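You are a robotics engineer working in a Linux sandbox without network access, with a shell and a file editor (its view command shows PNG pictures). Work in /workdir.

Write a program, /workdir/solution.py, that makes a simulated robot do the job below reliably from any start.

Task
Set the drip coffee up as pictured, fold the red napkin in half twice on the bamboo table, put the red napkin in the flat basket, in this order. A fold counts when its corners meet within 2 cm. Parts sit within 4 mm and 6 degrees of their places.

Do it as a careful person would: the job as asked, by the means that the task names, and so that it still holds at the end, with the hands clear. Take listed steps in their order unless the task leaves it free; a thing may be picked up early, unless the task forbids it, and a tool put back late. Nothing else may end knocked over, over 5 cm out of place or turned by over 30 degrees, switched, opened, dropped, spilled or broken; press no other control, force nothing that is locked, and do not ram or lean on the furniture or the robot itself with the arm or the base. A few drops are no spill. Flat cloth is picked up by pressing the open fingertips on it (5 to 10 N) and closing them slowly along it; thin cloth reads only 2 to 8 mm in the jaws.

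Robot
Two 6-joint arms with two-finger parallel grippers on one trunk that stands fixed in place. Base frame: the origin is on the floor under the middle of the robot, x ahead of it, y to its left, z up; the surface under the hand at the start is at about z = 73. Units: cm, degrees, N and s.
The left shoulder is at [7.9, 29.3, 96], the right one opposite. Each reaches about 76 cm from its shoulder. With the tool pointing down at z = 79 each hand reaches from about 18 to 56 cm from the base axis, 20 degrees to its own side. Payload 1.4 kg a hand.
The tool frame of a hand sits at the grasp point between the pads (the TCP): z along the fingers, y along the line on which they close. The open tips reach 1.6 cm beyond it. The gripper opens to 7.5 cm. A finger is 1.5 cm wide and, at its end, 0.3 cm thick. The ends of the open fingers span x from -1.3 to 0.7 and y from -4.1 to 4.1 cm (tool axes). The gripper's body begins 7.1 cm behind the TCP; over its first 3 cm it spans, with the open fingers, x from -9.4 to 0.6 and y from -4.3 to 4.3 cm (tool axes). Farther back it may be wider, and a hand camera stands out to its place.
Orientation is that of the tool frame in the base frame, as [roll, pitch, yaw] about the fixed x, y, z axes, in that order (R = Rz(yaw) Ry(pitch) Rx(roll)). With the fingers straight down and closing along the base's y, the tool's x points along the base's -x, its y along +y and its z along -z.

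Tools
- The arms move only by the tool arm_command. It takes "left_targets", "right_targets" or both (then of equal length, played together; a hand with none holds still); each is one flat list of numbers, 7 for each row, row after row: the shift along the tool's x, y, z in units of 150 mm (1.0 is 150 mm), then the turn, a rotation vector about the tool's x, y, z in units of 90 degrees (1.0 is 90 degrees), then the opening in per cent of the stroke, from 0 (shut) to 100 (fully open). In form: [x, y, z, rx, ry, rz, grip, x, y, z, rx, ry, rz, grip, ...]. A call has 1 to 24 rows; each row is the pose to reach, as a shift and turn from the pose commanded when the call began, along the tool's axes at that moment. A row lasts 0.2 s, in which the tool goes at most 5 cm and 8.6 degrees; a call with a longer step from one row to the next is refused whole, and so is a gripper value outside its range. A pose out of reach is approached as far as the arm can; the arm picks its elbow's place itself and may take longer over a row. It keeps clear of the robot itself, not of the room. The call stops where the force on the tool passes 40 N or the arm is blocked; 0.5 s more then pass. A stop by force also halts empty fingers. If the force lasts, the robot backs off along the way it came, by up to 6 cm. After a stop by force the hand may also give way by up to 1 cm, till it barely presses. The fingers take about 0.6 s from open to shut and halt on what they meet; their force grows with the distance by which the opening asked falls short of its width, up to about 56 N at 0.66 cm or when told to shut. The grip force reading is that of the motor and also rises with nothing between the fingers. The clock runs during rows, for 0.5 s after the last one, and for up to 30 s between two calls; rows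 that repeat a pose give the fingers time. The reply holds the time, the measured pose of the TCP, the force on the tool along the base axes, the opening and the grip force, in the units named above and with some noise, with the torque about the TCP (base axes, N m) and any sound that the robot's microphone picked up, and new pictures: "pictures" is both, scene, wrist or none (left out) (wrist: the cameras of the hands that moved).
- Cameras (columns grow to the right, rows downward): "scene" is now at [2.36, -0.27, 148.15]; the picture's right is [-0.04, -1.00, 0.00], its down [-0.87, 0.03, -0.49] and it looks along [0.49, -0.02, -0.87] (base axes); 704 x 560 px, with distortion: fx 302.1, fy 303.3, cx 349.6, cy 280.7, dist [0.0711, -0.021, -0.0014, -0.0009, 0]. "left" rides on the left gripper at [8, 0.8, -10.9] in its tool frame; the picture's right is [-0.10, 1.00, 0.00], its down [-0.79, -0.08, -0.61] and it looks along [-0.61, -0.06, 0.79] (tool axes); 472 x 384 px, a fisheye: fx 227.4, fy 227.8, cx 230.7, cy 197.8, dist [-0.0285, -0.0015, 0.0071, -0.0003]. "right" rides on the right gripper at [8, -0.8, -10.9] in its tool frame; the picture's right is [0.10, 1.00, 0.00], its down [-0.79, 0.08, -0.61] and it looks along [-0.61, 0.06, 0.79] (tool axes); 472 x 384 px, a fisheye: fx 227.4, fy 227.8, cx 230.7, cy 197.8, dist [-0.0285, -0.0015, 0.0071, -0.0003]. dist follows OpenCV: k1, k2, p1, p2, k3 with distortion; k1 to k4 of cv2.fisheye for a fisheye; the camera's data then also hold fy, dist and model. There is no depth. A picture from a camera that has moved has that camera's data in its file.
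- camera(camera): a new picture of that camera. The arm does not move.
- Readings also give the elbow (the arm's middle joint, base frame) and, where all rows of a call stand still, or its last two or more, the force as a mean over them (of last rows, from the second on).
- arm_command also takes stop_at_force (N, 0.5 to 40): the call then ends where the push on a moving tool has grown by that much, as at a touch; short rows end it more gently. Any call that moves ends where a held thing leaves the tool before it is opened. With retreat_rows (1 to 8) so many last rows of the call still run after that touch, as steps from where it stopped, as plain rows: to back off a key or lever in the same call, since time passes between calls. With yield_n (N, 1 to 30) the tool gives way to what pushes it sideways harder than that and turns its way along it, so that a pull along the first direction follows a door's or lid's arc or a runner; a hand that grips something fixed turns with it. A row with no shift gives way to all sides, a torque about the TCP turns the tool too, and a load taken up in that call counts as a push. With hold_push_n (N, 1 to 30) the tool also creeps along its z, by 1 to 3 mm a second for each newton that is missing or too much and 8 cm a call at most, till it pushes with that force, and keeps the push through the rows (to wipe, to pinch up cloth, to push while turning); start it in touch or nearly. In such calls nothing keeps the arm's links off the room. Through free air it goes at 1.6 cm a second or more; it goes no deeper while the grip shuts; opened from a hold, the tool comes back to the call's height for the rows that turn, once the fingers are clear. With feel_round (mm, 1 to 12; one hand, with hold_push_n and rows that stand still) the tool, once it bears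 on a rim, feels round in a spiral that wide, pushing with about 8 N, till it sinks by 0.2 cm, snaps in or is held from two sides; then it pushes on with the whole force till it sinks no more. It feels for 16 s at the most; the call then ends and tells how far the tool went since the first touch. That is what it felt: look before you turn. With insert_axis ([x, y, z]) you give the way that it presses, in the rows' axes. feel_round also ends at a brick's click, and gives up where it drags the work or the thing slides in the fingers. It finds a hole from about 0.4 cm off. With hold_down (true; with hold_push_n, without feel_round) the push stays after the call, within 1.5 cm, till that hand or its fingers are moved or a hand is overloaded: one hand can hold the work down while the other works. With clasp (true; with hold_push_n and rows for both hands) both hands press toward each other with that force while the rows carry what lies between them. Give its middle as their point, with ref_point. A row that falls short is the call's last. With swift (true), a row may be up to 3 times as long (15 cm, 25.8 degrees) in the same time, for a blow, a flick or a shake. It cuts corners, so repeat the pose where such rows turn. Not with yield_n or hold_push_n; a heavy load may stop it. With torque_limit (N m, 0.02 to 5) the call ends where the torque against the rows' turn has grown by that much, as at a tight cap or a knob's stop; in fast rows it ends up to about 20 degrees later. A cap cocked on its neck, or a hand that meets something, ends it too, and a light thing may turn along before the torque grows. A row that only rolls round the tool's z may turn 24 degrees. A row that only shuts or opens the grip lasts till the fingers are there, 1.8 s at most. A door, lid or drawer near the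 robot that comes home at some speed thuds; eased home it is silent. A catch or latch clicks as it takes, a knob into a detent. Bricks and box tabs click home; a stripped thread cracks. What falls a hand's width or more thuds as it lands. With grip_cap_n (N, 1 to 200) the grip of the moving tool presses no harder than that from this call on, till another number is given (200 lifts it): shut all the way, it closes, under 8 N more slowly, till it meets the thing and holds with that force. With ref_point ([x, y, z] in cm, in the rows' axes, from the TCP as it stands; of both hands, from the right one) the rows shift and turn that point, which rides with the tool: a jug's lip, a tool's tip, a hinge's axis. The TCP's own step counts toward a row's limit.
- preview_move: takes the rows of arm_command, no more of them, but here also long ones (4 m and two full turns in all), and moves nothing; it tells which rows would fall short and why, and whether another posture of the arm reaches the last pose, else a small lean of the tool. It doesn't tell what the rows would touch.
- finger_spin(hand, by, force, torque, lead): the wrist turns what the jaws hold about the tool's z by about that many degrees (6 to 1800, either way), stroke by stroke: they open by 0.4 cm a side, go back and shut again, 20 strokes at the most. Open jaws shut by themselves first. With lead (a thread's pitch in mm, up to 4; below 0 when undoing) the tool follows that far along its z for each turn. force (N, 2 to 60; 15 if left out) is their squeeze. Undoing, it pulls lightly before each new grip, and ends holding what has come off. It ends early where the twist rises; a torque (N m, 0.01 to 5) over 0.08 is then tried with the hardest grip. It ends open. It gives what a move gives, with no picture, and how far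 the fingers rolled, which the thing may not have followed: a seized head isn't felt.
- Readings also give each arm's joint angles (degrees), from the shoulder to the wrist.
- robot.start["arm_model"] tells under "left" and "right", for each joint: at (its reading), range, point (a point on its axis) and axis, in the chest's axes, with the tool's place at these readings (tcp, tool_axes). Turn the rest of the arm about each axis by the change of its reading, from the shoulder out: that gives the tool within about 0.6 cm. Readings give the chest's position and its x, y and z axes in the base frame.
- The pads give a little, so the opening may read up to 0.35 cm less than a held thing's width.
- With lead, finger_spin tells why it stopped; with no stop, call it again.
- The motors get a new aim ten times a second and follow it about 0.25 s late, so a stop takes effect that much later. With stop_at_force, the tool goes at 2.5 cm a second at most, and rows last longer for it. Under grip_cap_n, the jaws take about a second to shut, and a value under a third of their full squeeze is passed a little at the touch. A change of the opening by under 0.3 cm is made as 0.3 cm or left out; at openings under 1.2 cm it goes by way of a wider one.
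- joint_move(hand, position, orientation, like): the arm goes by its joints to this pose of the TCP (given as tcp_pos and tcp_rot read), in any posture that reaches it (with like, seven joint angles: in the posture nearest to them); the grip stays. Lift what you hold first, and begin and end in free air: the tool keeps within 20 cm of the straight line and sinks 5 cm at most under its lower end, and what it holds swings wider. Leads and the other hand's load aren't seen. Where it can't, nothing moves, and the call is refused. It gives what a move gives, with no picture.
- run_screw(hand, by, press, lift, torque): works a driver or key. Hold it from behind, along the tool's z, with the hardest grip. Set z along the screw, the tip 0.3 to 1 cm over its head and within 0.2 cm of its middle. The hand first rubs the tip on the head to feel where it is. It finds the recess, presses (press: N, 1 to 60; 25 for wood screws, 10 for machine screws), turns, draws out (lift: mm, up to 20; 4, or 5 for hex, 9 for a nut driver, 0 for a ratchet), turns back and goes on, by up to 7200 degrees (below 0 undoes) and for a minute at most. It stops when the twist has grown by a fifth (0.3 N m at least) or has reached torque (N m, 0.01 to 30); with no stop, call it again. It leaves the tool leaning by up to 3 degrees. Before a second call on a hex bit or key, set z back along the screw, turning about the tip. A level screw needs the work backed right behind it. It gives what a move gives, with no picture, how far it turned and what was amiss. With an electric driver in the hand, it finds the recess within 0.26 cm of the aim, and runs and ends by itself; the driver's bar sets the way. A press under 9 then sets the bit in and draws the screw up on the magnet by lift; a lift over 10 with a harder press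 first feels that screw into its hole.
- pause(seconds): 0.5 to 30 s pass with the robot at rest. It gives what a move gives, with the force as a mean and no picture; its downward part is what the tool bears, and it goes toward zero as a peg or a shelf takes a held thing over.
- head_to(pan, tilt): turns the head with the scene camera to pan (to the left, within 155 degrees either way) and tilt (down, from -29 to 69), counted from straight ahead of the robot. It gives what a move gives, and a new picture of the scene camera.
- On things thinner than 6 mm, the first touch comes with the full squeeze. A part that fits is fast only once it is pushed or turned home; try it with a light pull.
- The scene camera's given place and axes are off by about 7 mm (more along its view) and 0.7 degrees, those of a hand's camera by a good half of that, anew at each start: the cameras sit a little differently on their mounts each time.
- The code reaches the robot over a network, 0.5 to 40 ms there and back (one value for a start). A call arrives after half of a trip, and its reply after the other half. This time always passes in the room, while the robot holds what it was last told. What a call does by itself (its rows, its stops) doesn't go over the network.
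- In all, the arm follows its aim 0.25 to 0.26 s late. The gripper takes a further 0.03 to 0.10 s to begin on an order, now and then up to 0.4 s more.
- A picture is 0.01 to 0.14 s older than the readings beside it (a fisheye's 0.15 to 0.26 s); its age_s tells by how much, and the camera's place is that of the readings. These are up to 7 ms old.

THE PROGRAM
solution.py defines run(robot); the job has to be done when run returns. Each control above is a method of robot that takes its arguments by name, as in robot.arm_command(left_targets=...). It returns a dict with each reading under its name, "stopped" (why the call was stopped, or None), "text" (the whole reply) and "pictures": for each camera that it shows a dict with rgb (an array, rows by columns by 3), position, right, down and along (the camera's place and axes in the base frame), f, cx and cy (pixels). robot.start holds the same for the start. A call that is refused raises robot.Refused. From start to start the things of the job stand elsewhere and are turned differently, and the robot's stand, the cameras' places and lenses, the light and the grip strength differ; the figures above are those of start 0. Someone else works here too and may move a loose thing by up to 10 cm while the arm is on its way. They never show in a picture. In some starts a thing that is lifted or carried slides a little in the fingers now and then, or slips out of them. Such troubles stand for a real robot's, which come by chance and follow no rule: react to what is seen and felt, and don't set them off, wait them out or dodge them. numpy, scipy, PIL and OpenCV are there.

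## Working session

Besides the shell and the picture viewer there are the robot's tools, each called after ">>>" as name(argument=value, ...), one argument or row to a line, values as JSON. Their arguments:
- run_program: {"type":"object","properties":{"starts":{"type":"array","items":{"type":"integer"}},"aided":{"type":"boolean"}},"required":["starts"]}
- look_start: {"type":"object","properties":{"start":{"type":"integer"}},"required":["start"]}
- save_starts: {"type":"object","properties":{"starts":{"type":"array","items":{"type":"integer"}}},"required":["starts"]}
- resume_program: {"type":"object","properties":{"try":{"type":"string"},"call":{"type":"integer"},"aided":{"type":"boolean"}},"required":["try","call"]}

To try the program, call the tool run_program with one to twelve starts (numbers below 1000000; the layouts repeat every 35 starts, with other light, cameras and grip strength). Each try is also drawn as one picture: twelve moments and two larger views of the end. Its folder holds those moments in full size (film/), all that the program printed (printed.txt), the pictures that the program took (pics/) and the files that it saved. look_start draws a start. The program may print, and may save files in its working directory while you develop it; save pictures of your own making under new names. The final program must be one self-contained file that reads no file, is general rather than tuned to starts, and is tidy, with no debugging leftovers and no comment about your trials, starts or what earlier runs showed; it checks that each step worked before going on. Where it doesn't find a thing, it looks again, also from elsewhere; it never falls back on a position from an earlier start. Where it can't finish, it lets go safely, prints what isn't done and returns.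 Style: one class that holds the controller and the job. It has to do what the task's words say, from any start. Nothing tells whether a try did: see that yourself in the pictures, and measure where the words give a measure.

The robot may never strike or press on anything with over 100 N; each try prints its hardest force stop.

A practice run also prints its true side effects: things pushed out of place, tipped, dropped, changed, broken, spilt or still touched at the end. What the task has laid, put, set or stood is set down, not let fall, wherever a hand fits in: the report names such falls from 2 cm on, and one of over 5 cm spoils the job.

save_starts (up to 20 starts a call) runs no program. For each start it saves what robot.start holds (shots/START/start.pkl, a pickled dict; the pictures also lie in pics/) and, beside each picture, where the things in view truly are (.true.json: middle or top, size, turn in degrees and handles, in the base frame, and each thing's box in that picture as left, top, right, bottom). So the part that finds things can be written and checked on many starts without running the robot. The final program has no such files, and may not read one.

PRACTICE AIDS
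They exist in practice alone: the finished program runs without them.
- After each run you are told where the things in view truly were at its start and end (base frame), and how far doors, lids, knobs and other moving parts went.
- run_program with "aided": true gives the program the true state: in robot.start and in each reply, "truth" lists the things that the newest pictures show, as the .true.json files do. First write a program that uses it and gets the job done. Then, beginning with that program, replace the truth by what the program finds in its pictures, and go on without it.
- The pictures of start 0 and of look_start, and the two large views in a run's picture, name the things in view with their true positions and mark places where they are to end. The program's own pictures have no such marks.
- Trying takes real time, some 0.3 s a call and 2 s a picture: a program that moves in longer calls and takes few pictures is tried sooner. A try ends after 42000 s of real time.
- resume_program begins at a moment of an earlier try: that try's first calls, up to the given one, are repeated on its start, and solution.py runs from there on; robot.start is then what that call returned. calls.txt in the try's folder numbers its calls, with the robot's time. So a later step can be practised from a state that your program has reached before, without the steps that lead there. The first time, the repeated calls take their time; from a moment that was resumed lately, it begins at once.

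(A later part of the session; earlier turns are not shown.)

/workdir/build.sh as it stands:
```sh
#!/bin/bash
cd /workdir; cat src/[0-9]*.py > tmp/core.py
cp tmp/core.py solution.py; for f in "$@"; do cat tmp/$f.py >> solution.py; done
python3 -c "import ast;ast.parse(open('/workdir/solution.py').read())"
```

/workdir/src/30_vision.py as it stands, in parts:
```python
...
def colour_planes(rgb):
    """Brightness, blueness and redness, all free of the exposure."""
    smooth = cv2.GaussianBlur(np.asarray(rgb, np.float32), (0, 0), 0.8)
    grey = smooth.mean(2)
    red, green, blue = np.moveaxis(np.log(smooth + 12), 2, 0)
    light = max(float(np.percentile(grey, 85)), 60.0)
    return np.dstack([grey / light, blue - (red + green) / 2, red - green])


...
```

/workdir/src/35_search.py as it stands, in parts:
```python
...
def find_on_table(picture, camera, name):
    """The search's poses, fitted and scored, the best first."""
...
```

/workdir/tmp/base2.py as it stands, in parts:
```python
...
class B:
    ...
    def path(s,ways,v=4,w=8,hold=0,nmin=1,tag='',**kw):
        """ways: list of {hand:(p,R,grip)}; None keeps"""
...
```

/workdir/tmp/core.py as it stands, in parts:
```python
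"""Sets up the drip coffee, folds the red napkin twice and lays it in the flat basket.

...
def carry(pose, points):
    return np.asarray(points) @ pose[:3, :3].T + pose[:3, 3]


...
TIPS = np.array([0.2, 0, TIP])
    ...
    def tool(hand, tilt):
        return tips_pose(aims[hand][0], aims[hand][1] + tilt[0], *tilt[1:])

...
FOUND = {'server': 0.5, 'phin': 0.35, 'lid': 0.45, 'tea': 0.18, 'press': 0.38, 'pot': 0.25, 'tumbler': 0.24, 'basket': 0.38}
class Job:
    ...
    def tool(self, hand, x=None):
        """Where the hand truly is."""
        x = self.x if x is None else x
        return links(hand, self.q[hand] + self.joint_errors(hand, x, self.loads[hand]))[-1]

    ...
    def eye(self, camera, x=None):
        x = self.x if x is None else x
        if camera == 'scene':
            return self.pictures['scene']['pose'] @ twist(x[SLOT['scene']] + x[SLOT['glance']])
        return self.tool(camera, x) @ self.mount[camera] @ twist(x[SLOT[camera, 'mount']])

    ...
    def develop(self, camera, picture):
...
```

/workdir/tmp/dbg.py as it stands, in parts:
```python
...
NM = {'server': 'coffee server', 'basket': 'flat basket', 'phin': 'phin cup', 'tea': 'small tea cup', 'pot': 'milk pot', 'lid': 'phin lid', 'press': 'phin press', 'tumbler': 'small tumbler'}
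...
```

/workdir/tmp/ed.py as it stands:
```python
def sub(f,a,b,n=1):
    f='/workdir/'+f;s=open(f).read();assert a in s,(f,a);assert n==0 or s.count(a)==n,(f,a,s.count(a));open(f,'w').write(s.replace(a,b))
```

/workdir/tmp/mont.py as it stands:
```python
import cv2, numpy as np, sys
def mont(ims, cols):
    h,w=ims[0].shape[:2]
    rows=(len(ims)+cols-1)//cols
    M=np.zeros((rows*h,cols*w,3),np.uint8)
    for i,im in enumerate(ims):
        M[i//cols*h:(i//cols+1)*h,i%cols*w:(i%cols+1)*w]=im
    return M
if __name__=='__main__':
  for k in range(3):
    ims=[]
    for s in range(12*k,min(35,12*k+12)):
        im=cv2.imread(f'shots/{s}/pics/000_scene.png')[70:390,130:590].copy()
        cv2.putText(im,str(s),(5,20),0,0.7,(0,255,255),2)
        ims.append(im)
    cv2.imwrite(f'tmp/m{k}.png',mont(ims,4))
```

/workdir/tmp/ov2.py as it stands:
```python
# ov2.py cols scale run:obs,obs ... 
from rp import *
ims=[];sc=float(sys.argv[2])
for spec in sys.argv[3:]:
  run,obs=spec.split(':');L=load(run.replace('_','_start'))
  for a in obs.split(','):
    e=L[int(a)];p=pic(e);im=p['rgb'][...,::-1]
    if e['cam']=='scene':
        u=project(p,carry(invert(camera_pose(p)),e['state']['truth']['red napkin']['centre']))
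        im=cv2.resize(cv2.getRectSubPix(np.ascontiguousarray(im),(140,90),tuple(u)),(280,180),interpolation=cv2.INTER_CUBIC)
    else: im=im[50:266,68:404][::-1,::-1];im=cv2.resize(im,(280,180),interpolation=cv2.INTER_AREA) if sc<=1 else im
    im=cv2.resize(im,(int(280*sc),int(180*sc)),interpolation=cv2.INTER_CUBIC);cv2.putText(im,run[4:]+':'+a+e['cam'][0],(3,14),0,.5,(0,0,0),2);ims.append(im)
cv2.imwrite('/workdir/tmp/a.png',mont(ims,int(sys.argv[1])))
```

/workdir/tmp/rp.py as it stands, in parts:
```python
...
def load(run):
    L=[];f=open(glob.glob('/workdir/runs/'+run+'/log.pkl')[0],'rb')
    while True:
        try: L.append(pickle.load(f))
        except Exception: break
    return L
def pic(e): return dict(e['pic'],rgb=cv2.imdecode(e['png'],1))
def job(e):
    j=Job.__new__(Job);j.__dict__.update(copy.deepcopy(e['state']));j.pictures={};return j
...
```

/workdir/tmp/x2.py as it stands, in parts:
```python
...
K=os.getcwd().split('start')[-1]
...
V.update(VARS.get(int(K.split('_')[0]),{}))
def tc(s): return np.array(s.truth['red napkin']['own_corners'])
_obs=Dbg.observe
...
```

View /workdir/tmp/a.png

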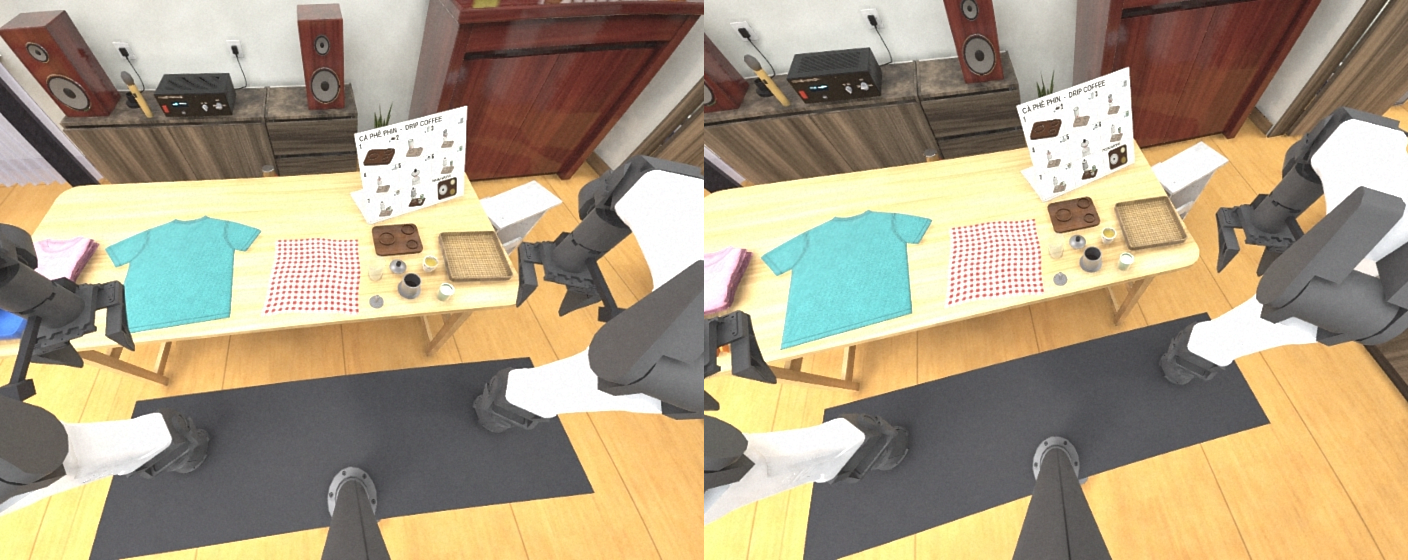

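```bash
cd /workdir/tmp; sed -n 1,54p ../src/35_search.py; cat > fs.py <<'E'
from rp import *
for spec in sys.argv[1:]:
    run,i=spec.split(':');e=load(run.replace('_','_start'))[int(i)];j=job(e);p=j.develop('scene',pic(e));eye=j.eye('scene');T=e['state']['truth']
    print(spec,'tint',p['tint'],'rgb',np.median(p['rgb'][230:300,380:500].reshape(-1,3),0))
    for n in FOUND:
        print('  ',n,[('%.2f'%s,'%.1f'%norm(q[:2,3]-T[NM[n]]['centre'][:2])) for s,q in find_on_table(p,eye,n)[:3]])
E
python3 fs.py 029_429:0 029_391:0
```

```text
def table_tint(picture):
    planes = picture['planes'][picture['clear'] > 0]
    wood = planes[(planes[:, 0] > 0.8) & (planes[:, 1] < -0.15) & (planes[:, 1] > -0.5)]
    return np.median(wood, axis=0) * [0, 1, 1] if len(wood) > 500 else np.array([0, -0.33, 0.12])


def likeness(picture, pose, name, offsets):
    """How well a thing's colours match, from 0 to 1, for each of many offsets in the camera's frame."""
    angles = np.arange(6) * np.pi / 3
    spots = np.array([[r * np.cos(a), r * np.sin(a), *rest] for r, *rest in COLOURS[name] for a in angles])
    seen = sample(picture['planes'], project(picture, carry(pose, spots[:, :3]) + offsets[:, None]))
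    miss = (seen - picture['tint'] - spots[:, 3:]) / [0.17, 0.13 if name == 'tea' else 0.06, 0.04]
    return np.exp(-(miss ** 2).sum(-1) / 4).mean(1)


def search_table(picture, camera, name):
    """Likely poses of a thing that stands anywhere on the table, the best match first."""
    step = 0.4 if name in BODIES else 0.8
    yaws = {'server': range(0, 180, 9), 'basket': range(0, 90, 9)}.get(name, [0])
    tile = np.array(list(itertools.product(np.arange(-6, 6, step), np.arange(-6, 6, step), [0])))
    seen, finds = invert(camera), []
    for x, y in itertools.product(range(24, 80, 12), range(-60, 42, 12)):
        colour = likeness(picture, seen @ shift(x, y, TABLE), name, tile @ seen[:3, :3].T)
        grid, colour = tile[colour > 0.2], colour[colour > 0.2]
        for yaw in yaws if len(grid) else []:
            pose = shift(x, y, TABLE) @ turn(2, yaw)
            edges = unhidden_edges(name, {name: pose}, camera[:3, 3])
            edges = edges if name in BODIES else edges[edges[:, 9] == STEP]
            score = colour * match(picture, seen @ pose, edges, grid @ seen[:3, :3].T, 3.5 * step)
            for _ in range(2):
                best = np.argmax(score)
                finds.append((score[best], shift(*grid[best]) @ pose))
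                score[norm(grid - grid[best], axis=1) < 3] = -1
    poses = []
    for score, pose in sorted(finds, key=lambda find: -find[0])[:200]:
        if score > 0.05 and all(norm(pose[:3, 3] - other[:3, 3]) > 2.5 for other in poses):
            poses.append(pose)
    return poses[:4] + [pose @ turn(2, 180) for pose in poses[:4] if name == 'server']


def find_on_table(picture, camera, name):
    """The search's poses, fitted and scored, the best first."""
    def edges_at(pose):
        return unhidden_edges(name, {name: camera @ pose}, camera[:3, 3])

    finds, none = [], np.zeros((1, 3))
    for pose in search_table(picture, camera, name):
        pose = fit_edges(picture, invert(camera) @ pose, np.diag([0.4, 0.4, 0.05, 0.3, 0.3, 4]) ** 2, edges_at)[0]
        score = match(picture, pose, edges_at(pose), none) * likeness(picture, pose, name, none)
        finds.append((score[0], camera @ pose))
    return sorted(finds, key=lambda find: -find[0])

029_429:0 tint [ 0.   -0.29  0.  ] rgb [226. 193. 142.]
   server [('0.06', '32.4'), ('0.05', '32.7'), ('0.05', '23.2')]
   phin [('0.10', '42.6'), ('0.10', '34.8'), ('0.09', '41.0')]
   lid []
   tea []
   press [('0.02', '58.9'), ('0.01', '51.1'), ('0.01', '49.5')]
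   pot [('0.05', '69.8')]
   tumbler [('0.14', '14.0'), ('0.13', '9.2'), ('0.12', '42.7')]
   basket [('0.09', '18.1'), ('0.07', '33.3'), ('0.07', '14.7')]
029_391:0 tint [ 0.   -0.3   0.09] rgb [133. 121.  93.]
   server [('0.83', '0.9'), ('0.41', '0.8'), ('0.22', '3.7')]
   phin [('0.65', '0.8'), ('0.12', '36.3'), ('0.09', '32.9')]
   lid [('0.92', '0.7'), ('0.20', '42.3'), ('0.20', '9.1')]
   tea [('0.62', '0.9'), ('0.06', '19.6'), ('0.06', '27.3')]
   press [('0.67', '0.7'), ('0.34', '49.4'), ('0.29', '55.3')]
   pot [('0.60', '0.8'), ('0.15', '35.9'), ('0.13', '42.9')]
   tumbler [('0.49', '0.5'), ('0.24', '2.9'), ('0.15', '20.1')]
   basket [('0.60', '1.2'), ('0.27', '4.0'), ('0.19', '2.0')]
```

```bash
cd /workdir/tmp; cat > expo.py <<'E'
from rp import *
import json,os
from PIL import Image
rows={}
for f in sorted(glob.glob('/workdir/runs/*/pics/000_scene.png')+glob.glob('/workdir/shots/*/pics/000_scene.png')):
    k=f.split('/')[-3].split('start')[-1]
    if k in rows: continue
    r=[]
    for c in ('scene','left','right'):
        im=np.asarray(Image.open(f.replace('scene',c)).convert('RGB')).astype(float);im=cv2.blur(im,(3,3))
        a=(im[170:330,0:500] if c=='scene' else im[:200]).reshape(-1,3);l=np.log(a+12);w=(l[:,2]-(l[:,0]+l[:,1])/2<-.15)&(l[:,2]-(l[:,0]+l[:,1])/2>-.5)&(abs(l[:,0]-l[:,1]-.08)<.12)&(a.mean(1)>.8*np.percentile(a.mean(1),85))
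        r+=list(np.median(a[w],0)) if w.sum()>100 else [0,0,0]
    rows[k]=r
A=np.array(list(rows.values()));K=list(rows);print(len(K))
for c in range(3):
    print('cam',c,'R pct',np.percentile(A[:,3*c],[0,5,25,50,75,90,95,100]))
    for i in np.argsort(-A[:,3*c])[:5]: print('  ',K[i],A[i,3*c:3*c+3])
e=load('029_start429')[0];im=pic(e)['rgb'];print(np.percentile(im[195:230,250:340].reshape(-1,3),[1,10,50,90],axis=0));print(np.median(im[420:470,380:470].reshape(-1,3),0))
e=load('029_start391')[0];im=pic(e)['rgb'];print(np.percentile(im[195:230,250:340].reshape(-1,3),[1,10,50,90],axis=0));print(np.median(im[420:470,380:470].reshape(-1,3),0))
E
python3 expo.py; grep -n "COLOURS" -A12 ../src/20_shapes.py | head -30; grep -n "tint\|planes" ../src/30_vision.py
```

```text
117
cam 0 R pct [132.22 169.67 181.44 190.33 197.78 203.44 210.02 254.11]
   429 [254.11 253.67 193.22]
   44 [223.56 203.33 153.67]
   10 [220.11 193.89 144.78]
   175 [216.22 186.67 136.11]
   35 [213.   190.11 139.22]
cam 1 R pct [129.   160.07 174.11 188.44 201.67 213.89 219.91 242.11]
   161 [242.11 216.44 162.11]
   163 [226.33 199.78 148.33]
   3 [225.33 204.   157.78]
   356 [223.33 197.33 141.44]
   173 [222.44 196.67 147.67]
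cam 2 R pct [143.89 155.53 169.89 181.   195.11 207.36 221.18 253.56]
   15 [253.56 232.67 173.56]
   131 [233.56 208.44 154.56]
   5 [233.56 213.67 159.22]
   128 [229.11 209.78 159.78]
   40 [225.56 203.44 155.72]
[[247.49 246.   178.  ]
 [252.   252.   186.  ]
 [255.   255.   195.  ]
 [255.   255.   206.  ]]
[87. 87. 90.]
[[151. 137.  98.]
 [166. 148. 107.]
 [177. 161. 119.]
 [184. 169. 130.]]
[44. 46. 50.]
53:COLOURS = {
54-    'server': [(2.0, 1.0, 0.4, -0.05, 0.15), (5.5, 1.0, 0.4, -0.03, 0.13)],
55-    'basket': [(3.0, 0.4, 0.72, -0.05, 0.02), (6.0, 0.4, 0.72, -0.05, 0.02)],
56-    'phin': [(0.7, 6.0, 0.19, 0.29, -0.06), (1.6, 6.0, 0.19, 0.29, -0.06)],
57-    'tea': [(0.9, 3.3, 0.73, -0.3, -0.03), (1.4, 3.3, 0.73, -0.22, -0.03)],
58-    'pot': [(0.8, 3.8, 1.13, 0.23, -0.12), (1.94, 4.4, 0.92, 0.19, -0.14)],
59-    'lid': [(0.1, 2.5, 0.25, 0.34, -0.13), (2.1, 0.9, 0.7, 0.32, -0.12)],
60-    'press': [(0.1, 2.0, 0.68, 0.3, -0.11), (1.5, 0.3, 0.7, 0.33, -0.13)],
61-    'tumbler': [(1.2, 0.8, 0.87, 0.11, -0.07), (1.5, 3.5, 0.9, 0.11, -0.08)],
62-}
63-# The room that each part takes, as cylinders: radius, bottom and top.
64-BODIES = {
65-    'tumbler': [(2.8, 0, 7.8)],
31:def colour_planes(rgb):
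138:    mask = np.zeros(picture['planes'].shape[:2], np.uint8)
163:    inner, middle, outer = (sample(picture['planes'], pixels + k * reach) * weights for k in (-1, 0, 1))
```

```bash
cd /workdir; python3 - <<'E'
import sys;sys.path.insert(0,'tmp')
from ed import sub
sub('src/30_vision.py','''    """Brightness, blueness and redness, all free of the exposure."""
    smooth = cv2.GaussianBlur(np.asarray(rgb, np.float32), (0, 0), 0.8)
''','''    """Brightness, blueness and redness, all free of the exposure. Overexposed wood is restored from its blue."""
    smooth = cv2.GaussianBlur(np.asarray(rgb, np.float32), (0, 0), 0.8)
    burnt = np.clip((smooth[..., :2] - 240) / 10, 0, 1) * np.clip((232 - smooth[..., 2:]) / 12, 0, 1)
    smooth[..., :2] += burnt * np.maximum(smooth[..., 2:] * [1.47, 1.34] - smooth[..., :2], 0)
''')
E
./build.sh dbg vars x2; cd tmp; python3 fs.py 029_429:0 029_429:2 | cut -c1-70; python3 cs.py 4 029_429:0 ; cp a.png b.png;  python3 ov2.py 5 1 029_391:30,37,39,41,43,45,47,49,51,57 029_418:30,37,39,41,43,45,47,49,51,57 029_432:30,37,39,41,43; python3 -c "
import cv2,numpy as np
a=cv2.imread('a.png');b=cv2.imread('b.png')[:340,:340];a[720:900,1120:1400]=cv2.resize(b,(280,280))[50:230];cv2.imwrite('a.png',a)"
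```

```text
029_429:0 tint [ 0.   -0.32  0.09] rgb [226. 193. 142.]
   server [('0.50', '1.1'), ('0.49', '1.2'), ('0.25', '1.1')]
   phin [('0.62', '1.0'), ('0.26', '34.6'), ('0.14', '41.1')]
   lid [('0.35', '1.0'), ('0.21', '44.8'), ('0.19', '43.1')]
   tea [('0.32', '1.1'), ('0.07', '7.1'), ('0.05', '15.9')]
   press [('0.27', '0.8'), ('0.22', '24.1'), ('0.20', '53.1')]
   pot [('0.19', '0.9'), ('0.15', '37.8'), ('0.10', '37.0')]
   tumbler [('0.15', '21.9'), ('0.14', '27.6'), ('0.11', '22.9')]
   basket [('0.54', '1.2'), ('0.20', '4.9'), ('0.16', '1.9')]
029_429:2 tint [ 0.   -0.32  0.09] rgb [253.  245.5 185. ]
   server [('0.48', '1.2'), ('0.48', '1.1'), ('0.24', '1.1')]
   phin [('0.59', '1.0'), ('0.25', '42.2'), ('0.13', '40.5')]
   lid [('0.43', '1.0'), ('0.20', '45.5'), ('0.10', '6.7')]
   tea [('0.37', '1.2'), ('0.06', '7.0'), ('0.05', '22.3')]
   press [('0.33', '0.7'), ('0.24', '24.1'), ('0.22', '16.1')]
   pot [('0.20', '1.0'), ('0.15', '38.7'), ('0.13', '38.0')]
   tumbler [('0.12', '22.2'), ('0.12', '24.0'), ('0.09', '22.9')]
   basket [('0.54', '1.3'), ('0.19', '4.8'), ('0.18', '6.4')]
```

View /workdir/tmp/a.png

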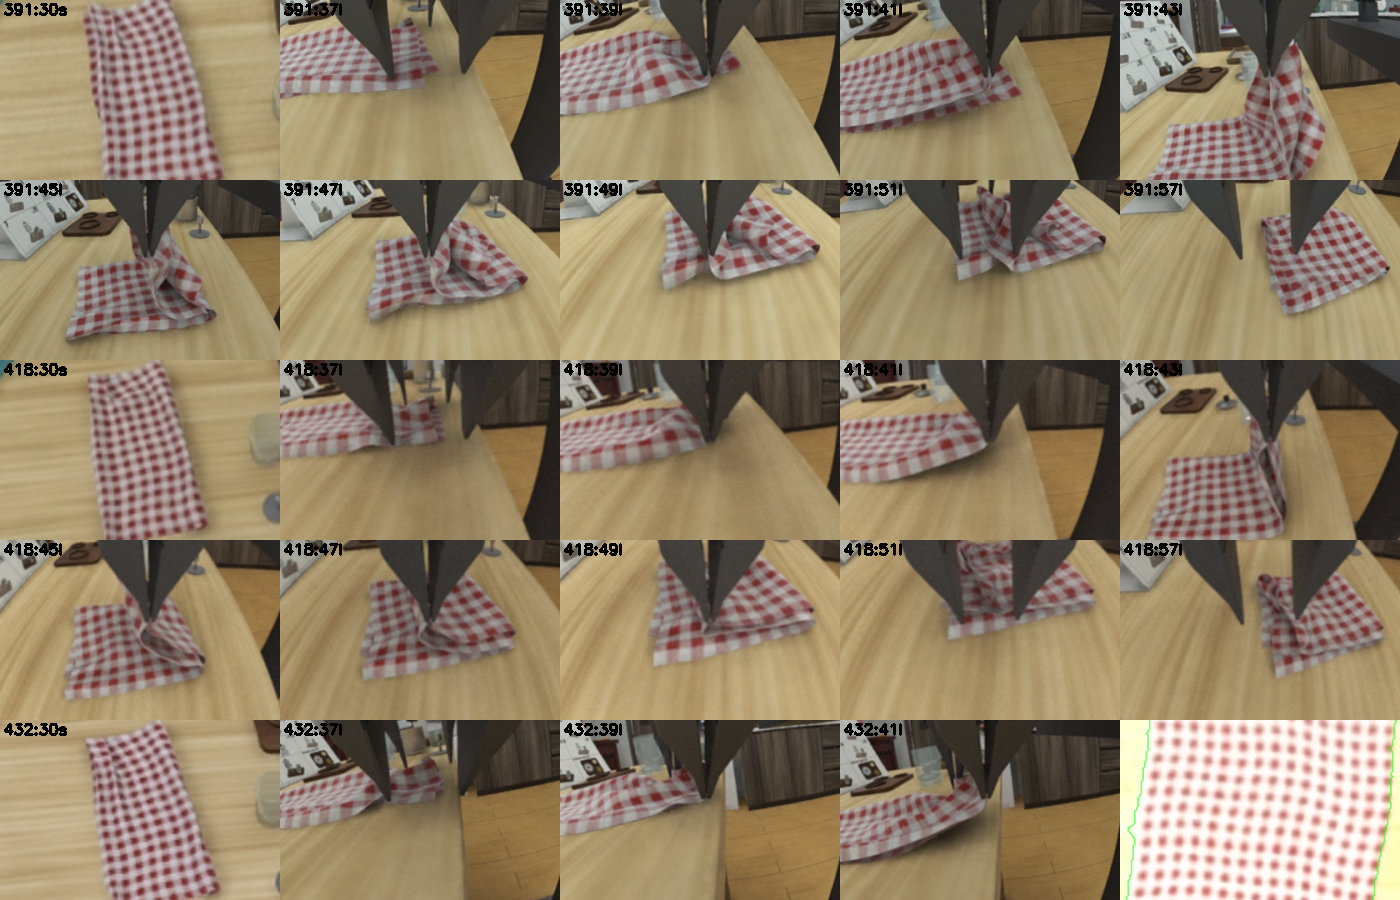

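```bash
cd /workdir/tmp; cat > tr.py <<'E'
# tr.py run a b : true corners per picture
from rp import *
for run in sys.argv[3:]:
    L=load(run.replace('_','_start'));last=None;print(run)
    for e in L[int(sys.argv[1]):int(sys.argv[2])+1]:
        t=e['state']['truth'].get('red napkin')
        if e['n']==last: continue
        last=e['n'];C=np.array(t['own_corners'])-[0,0,73];j=job(e)
        print(' ',e['i'],e['where'].split('>')[-1][:5],*('%d:%.1f,%.1f,%.1f'%(i,*c) for i,c in enumerate(C)),'L %.1f,%.1f,%.1f'%tuple(carry(j.tool('left'),TIPS)-[0,0,73]),'R %.1f,%.1f,%.1f'%tuple(carry(j.tool('right'),TIPS)-[0,0,73]))
E
python3 tr.py 36 59 029_418 029_432 | awk 'NR%1==0'
```

```text
029_418
  36 pinch 0:57.4,18.7,0.1 1:27.9,15.4,0.5 2:27.6,14.3,0.1 3:57.5,18.3,0.1 L 27.9,15.8,1.6 R 29.9,1.4,1.7
  37 press 0:57.3,18.7,0.1 1:28.9,14.4,0.2 2:28.3,14.3,0.1 3:57.5,18.3,0.1 L 29.0,13.9,0.2 R 30.2,2.9,-0.2
  39 pinch 0:56.6,19.2,0.1 1:31.0,13.4,2.7 2:31.1,13.4,1.3 3:57.2,18.0,0.1 L 30.6,12.7,0.2 R 31.4,4.7,-0.3
  41 pinch 0:54.8,19.8,0.1 1:29.1,14.1,5.0 2:29.1,14.2,3.6 3:55.6,18.2,0.1 L 28.5,13.7,2.6 R 30.0,3.5,1.2
  43 lead 0:48.6,20.6,0.1 1:34.6,13.7,13.6 2:34.5,14.0,12.3 3:49.9,17.8,0.1 L 34.0,13.9,11.2 R 36.0,3.8,11.3
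  45 lead 0:48.6,20.6,0.1 1:39.5,16.3,11.1 2:39.4,16.7,9.8 3:49.9,17.8,0.1 L 38.8,16.9,8.6 R 42.3,5.9,8.6
  47 lead 0:48.6,20.6,0.1 1:42.8,16.9,7.0 2:42.7,17.4,5.7 3:49.9,17.8,0.1 L 42.1,17.5,4.5 R 45.3,6.1,4.7
  49 lead 0:48.5,20.9,0.1 1:44.4,17.0,4.4 2:44.3,17.5,3.1 3:49.9,17.7,0.1 L 43.7,17.7,1.9 R 46.9,6.0,1.9
  51 open_ 0:48.3,21.3,0.1 1:48.7,18.9,0.9 2:45.2,18.8,2.3 3:49.9,17.8,0.1 L 44.4,20.1,1.2 R 48.8,4.7,1.2
  53 lead 0:48.3,21.3,0.1 1:48.7,18.9,0.9 2:45.7,18.8,2.2 3:49.9,17.8,0.1 L 48.6,20.1,1.5 R 52.5,5.9,1.4
  55 secon 0:48.3,21.5,0.0 1:48.8,18.8,0.3 2:45.6,18.9,2.1 3:49.9,17.8,0.1 L 48.8,19.9,-0.0 R 53.0,7.4,-0.1
  57 lead 0:48.2,21.5,0.1 1:48.6,19.0,0.8 2:45.7,18.9,2.1 3:49.9,17.8,0.1 L 48.3,20.0,6.8 R 52.0,6.3,7.1
  59 surve 0:48.2,21.5,0.1 1:48.6,19.0,0.8 2:45.7,18.9,2.1 3:49.9,17.8,0.1 L 22.0,41.0,25.5 R 21.8,-40.9,25.3
029_432
  36 pinch 0:59.3,17.7,0.1 1:30.1,13.0,0.3 2:30.0,12.1,0.1 3:59.7,17.7,0.1 L 31.3,13.1,1.5 R 33.4,-0.6,1.7
  37 press 0:59.0,17.9,0.1 1:31.7,12.9,0.1 2:31.1,11.6,0.1 3:59.7,17.7,0.1 L 33.0,10.6,0.0 R 33.6,1.3,-0.0
  39 pinch 0:55.4,20.1,0.1 1:30.9,10.4,3.0 2:31.2,9.5,1.3 3:56.8,19.2,0.1 L 31.7,9.5,0.5 R 35.4,3.9,0.1
  41 pinch 0:55.3,20.1,0.1 1:30.3,10.4,6.0 2:30.6,9.5,4.3 3:56.7,19.2,0.1 L 31.0,9.7,3.5 R 34.8,3.8,2.2
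  43 lead 0:45.8,18.2,0.1 1:32.8,10.1,13.7 2:33.0,9.1,12.2 3:47.4,17.4,0.1 L 33.4,9.4,11.2 R 36.4,2.6,11.7
  45 lead 0:45.8,18.2,0.1 1:38.9,13.8,10.8 2:39.2,12.8,9.3 3:47.4,17.4,0.1 L 39.5,13.0,8.3 R 42.6,6.2,8.8
  47 lead 0:45.7,18.3,0.1 1:39.8,15.0,6.9 2:40.0,14.1,5.2 3:47.4,17.4,0.1 L 40.4,14.3,4.4 R 45.9,6.7,4.9
  49 lead 0:45.7,18.4,0.1 1:41.7,15.3,4.1 2:41.9,14.5,2.5 3:47.4,17.4,0.1 L 42.4,14.7,1.6 R 47.4,7.1,2.2
  51 open_ 0:45.6,18.5,0.1 1:43.8,15.8,4.6 2:43.1,15.7,3.0 3:47.4,17.4,0.1 L 43.6,15.4,1.2 R 48.5,7.0,1.6
  53 lead 0:45.5,18.7,0.1 1:45.6,18.4,0.1 2:44.5,16.5,0.5 3:47.4,17.4,0.1 L 47.4,15.9,1.6 R 52.1,8.1,1.6
  55 secon 0:46.1,18.2,0.0 1:46.3,17.9,0.1 2:44.9,16.2,0.4 3:47.9,16.8,0.1 L 47.7,15.5,0.6 R 52.4,9.0,-0.2
  57 lead 0:45.8,18.5,0.1 1:46.0,18.2,0.1 2:44.7,16.4,0.5 3:47.7,17.1,0.1 L 46.6,16.0,6.5 R 51.9,7.8,7.1
  59 surve 0:45.8,18.5,0.1 1:46.0,18.2,0.1 2:44.7,16.4,0.5 3:47.7,17.1,0.1 L 22.0,41.0,25.3 R 21.8,-40.9,25.4
```

```bash
cd /workdir; cat src/40_plan.py
```

```text
# ---------------------------------------------------------------- room to move

# The coffee in the card's order: each part's support, its height on it, and how deep it dips in.
STACKING = {'tumbler': ('server', BOARD, 0.7), 'phin': ('tumbler', 7.25, 0.55), 'press': ('phin', 1.95, 4.15),
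            'lid': ('phin', 5.4, 0.7), 'pot': ('server', BOARD, 0.7), 'tea': ('server', BOARD, 0.7)}
# How each part is held: its width in the jaws and the height of the fingertips on it.
GRIPS = {'tumbler': (5.5, 5.2), 'phin': (5.4, 3.5), 'press': (1.2, 2.7), 'lid': (1.45, 1.8),
         'pot': (4.1, 2.3), 'tea': (4.6, 2.3)}
PAD = np.array([-0.35, 0, 0.9])
GRIP_FORCE = 35
# Flat things as rounded boxes: corner radius, bottom, top and half the straight lengths.
SLABS = {'server': [(2.07, 0, RING_TOP, 6.4, 4.7)], 'basket': [(1.5, 0, 2.4, 8.5, 8.5)],
         'napkin': [(0.1, 0, 0.1, 15, 15)], 'card': [(0.1, 0, 31, 5, 28)], 'table': [(0.1, -30, 0, 200, 200)]}
CARD = shift(8.3) @ turn(1, 28) @ shift(5)  # it leans back, close behind the server
HAND_BALLS = np.array([[x, y, -8.6, 1.3] for x in (-0.6, -4.4, -8.2) for y in (-3.9, 0, 3.9)]
                      + [[-4.4, 0, z, 3.3] for z in (-12, -17, -22)]
                      + [[8.7, 0.8, -12.2, 2.3], [8.7, -0.8, -12.2, 2.3], [5, 0, -13, 1.3], [2, 0, -13, 1.3]])
FINGER_BALLS = np.array([[0.7 - r - share * (2 - 2 * r + 0.86 * (TIP - z)), r, z, r] for share in (0, 0.5, 1)
                         for z, r in ((1.4, 0.2), (0, 0.3), (-1.5, 0.45), (-3, 0.75), (-4.5, 1.1), (-6, 1.3))])


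def opening(name):
    return min(GRIPS[name][0] + 2.2, STROKE)


def seat(name, poses):
    support, height, _ = STACKING[name]
    return poses[support] @ shift(*SEATS.get(name, (0, 0))[:2], height)


def supports(name):
    return {STACKING[name][0]} | supports(STACKING[name][0]) if name in STACKING else set()


def grip_pose(name, foot, yaw, lean):
    """The tool's pose for holding a part that stands upright at foot."""
    pose = tool_pose([0, 0, 0], yaw, lean)
    axis, lowest = carry(pose, PAD), carry(pose, [0.5, 0, TIP])
    return shift(*(foot - [axis[0], axis[1], lowest[2] - GRIPS[name][1]])) @ pose


def distance(balls, name, pose):
    """The least distance of balls (x, y, z, radius in the last axis) from a thing."""
    points = carry(invert(pose), balls[..., :3])
    least = np.inf
    for radius, bottom, top, *straight in BODIES.get(name) or SLABS[name]:
        out = norm(np.maximum(abs(points[..., :2]) - (straight or 0), 0), axis=-1) - radius
        up = np.maximum(points[..., 2] - top, bottom - points[..., 2])
        gap = np.hypot(np.maximum(out, 0), np.maximum(up, 0)) + np.minimum(np.maximum(out, up), 0)
        least = min(least, (gap - balls[..., 3]).min())
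    return least


def clearance(tools, gap, poses, spared=(), load=None):
    """The least distance of the hand from the things, over the given tool poses.

    load is a held part's name and pose in the tool. It and the fingers' ends may touch the spared things.
    """
    fingers = np.vstack([(FINGER_BALLS + [0, gap / 2, 0, 0]) * [1, side, 1, 1] for side in (1, -1)])
    ends, body = fingers[fingers[:, 2] > -2], np.vstack([fingers[fingers[:, 2] <= -2], HAND_BALLS])
    if load:
        rim = [[r * np.cos(a), r * np.sin(a), z] for r, bottom, top in BODIES[load[0]] for z in (bottom, top)
               for a in np.arange(10) * np.pi / 5]
        ends = np.vstack([ends, np.column_stack([carry(load[1], rim), np.zeros(len(rim))])])
    balls = np.vstack([body, ends])
    balls = np.array([np.column_stack([carry(tool, balls[:, :3]), balls[:, 3]]) for tool in tools])
    return min(distance(balls[:, :len(body)] if name in spared else balls, name, pose)
               for name, pose in poses.items() if not (load and name == load[0]))


def outward(hand, point):
    """The level direction from a shoulder to a point."""
    way = np.array([point[0] - 6, point[1] + 30 * SIDE[hand], 0])
    return way / norm(way)


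def best_yaw(hand, name, foot, lean, poses, spared, rise):
    """The merit and the yaw of the best way to come down on a part's place by rise."""
    options = [(-np.inf, 0.0)]
    for swing in range(-90, 91, 10):
        yaw = heading(outward(hand, foot)) + swing
        tools = [shift(z=z) @ grip_pose(name, foot, yaw, lean) for z in (0, rise / 2, rise)]
        slack = min(leeway(hand, tools[0]), leeway(hand, tools[2]))
        if slack > 2:
            room = clearance(tools, opening(name), poses, spared)
            merit = min(room, 1.2) * 2 + min(room, 3) * 0.3 + min(slack, 10) / 8 - abs(swing) / 150
            options.append((merit - 10 * (room < 0.4), yaw))
    return max(options)


def plan_part(name, poses, hands=SIDE):
    """The best merit, hand, lean, and yaws for taking and for setting a part; the merit is over 0 if it can be done."""
    others = {other: pose for other, pose in poses.items() if other != name}
    plans = []
    for hand, lean in itertools.product(hands, range(10, 57, 4)):
        down, yaw_down = best_yaw(hand, name, seat(name, poses)[:3, 3], lean, others, supports(name),
                                  STACKING[name][2] + 1)
        if down > -5:
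            up, yaw_up = best_yaw(hand, name, poses[name][:3, 3], lean, others, supports(name), 4)
            plans.append((min(up, down) + 0.2 * max(up, down) - lean / 50, hand, lean, yaw_up, yaw_down))
    return max(plans, default=(-np.inf, None, 0, 0, 0))


def plan_coffee(poses, names):
    """The merit of the worst step in setting up these parts."""
    poses, merits = dict(poses), []
    for name in names:
        merits.append(plan_part(name, poses)[0])
        poses[name] = seat(name, poses)
    return min(merits)


def steps_between(start, end, stride, angle):
    change = untwist(invert(start) @ end)
    return int(np.ceil(max(norm(change[:3]) / stride, norm(change[3:]) / angle, 1e-6)))


def plan_route(hand, start, goal, gap, poses, spared=(), load=None):
    """Waypoints that rise, cross and come down, as low as the things allow; and their clearance."""
    def raised(pose, height, back):
        low, out = pose[2, 3], outward(hand, pose[:3, 3])
        pose = shift(*-back * out) @ shift(z=max(height - low, 0)) @ pose
        for _ in range(20):
            q = joints(hand, pose)
            step = (float(body_room(hand, q) < 2.5) - (q[2] < 30)) * out - [0, 0, q[3] > 85 and pose[2, 3] > low + 1]
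            if not step.any():
                break
            pose = shift(*step) @ pose
        return pose

    wanted = min(2.5, clearance([start, goal], gap, poses, spared, load) - 0.1)
    lowest, routes = max(start[2, 3], goal[2, 3]), []
    for height, back in itertools.product(np.arange(lowest, max(lowest + 5, 103), 2), (0, 5, 10)):
        way = [start, raised(start, height, 0), raised(goal, height, back), goal]
        if back:
            way.insert(3, raised(goal, min(height, goal[2, 3] + 4), 0))
        tools = [blend(a, b, share) for a, b in zip(way, way[1:])
                 for share in np.linspace(0, 1, steps_between(a, b, 1.5, 6) + 1)[1:]]
        over = [tool for tool in tools if min(norm((tool - end)[:2, 3]) for end in (start, goal)) > 1.5]
        room = min(clearance(tools, gap, poses, spared, load) - wanted,
                   clearance(over, gap, poses, (), load) - min(wanted, 1.5) if over else 0)
        room += min(0, min(leeway(hand, tool) for tool in tools) - 0.5)
        routes.append((room, way[1:]))
        if room >= 0:
            break
    room, way = max(routes, key=lambda route: route[0])
    return way, room + wanted
```

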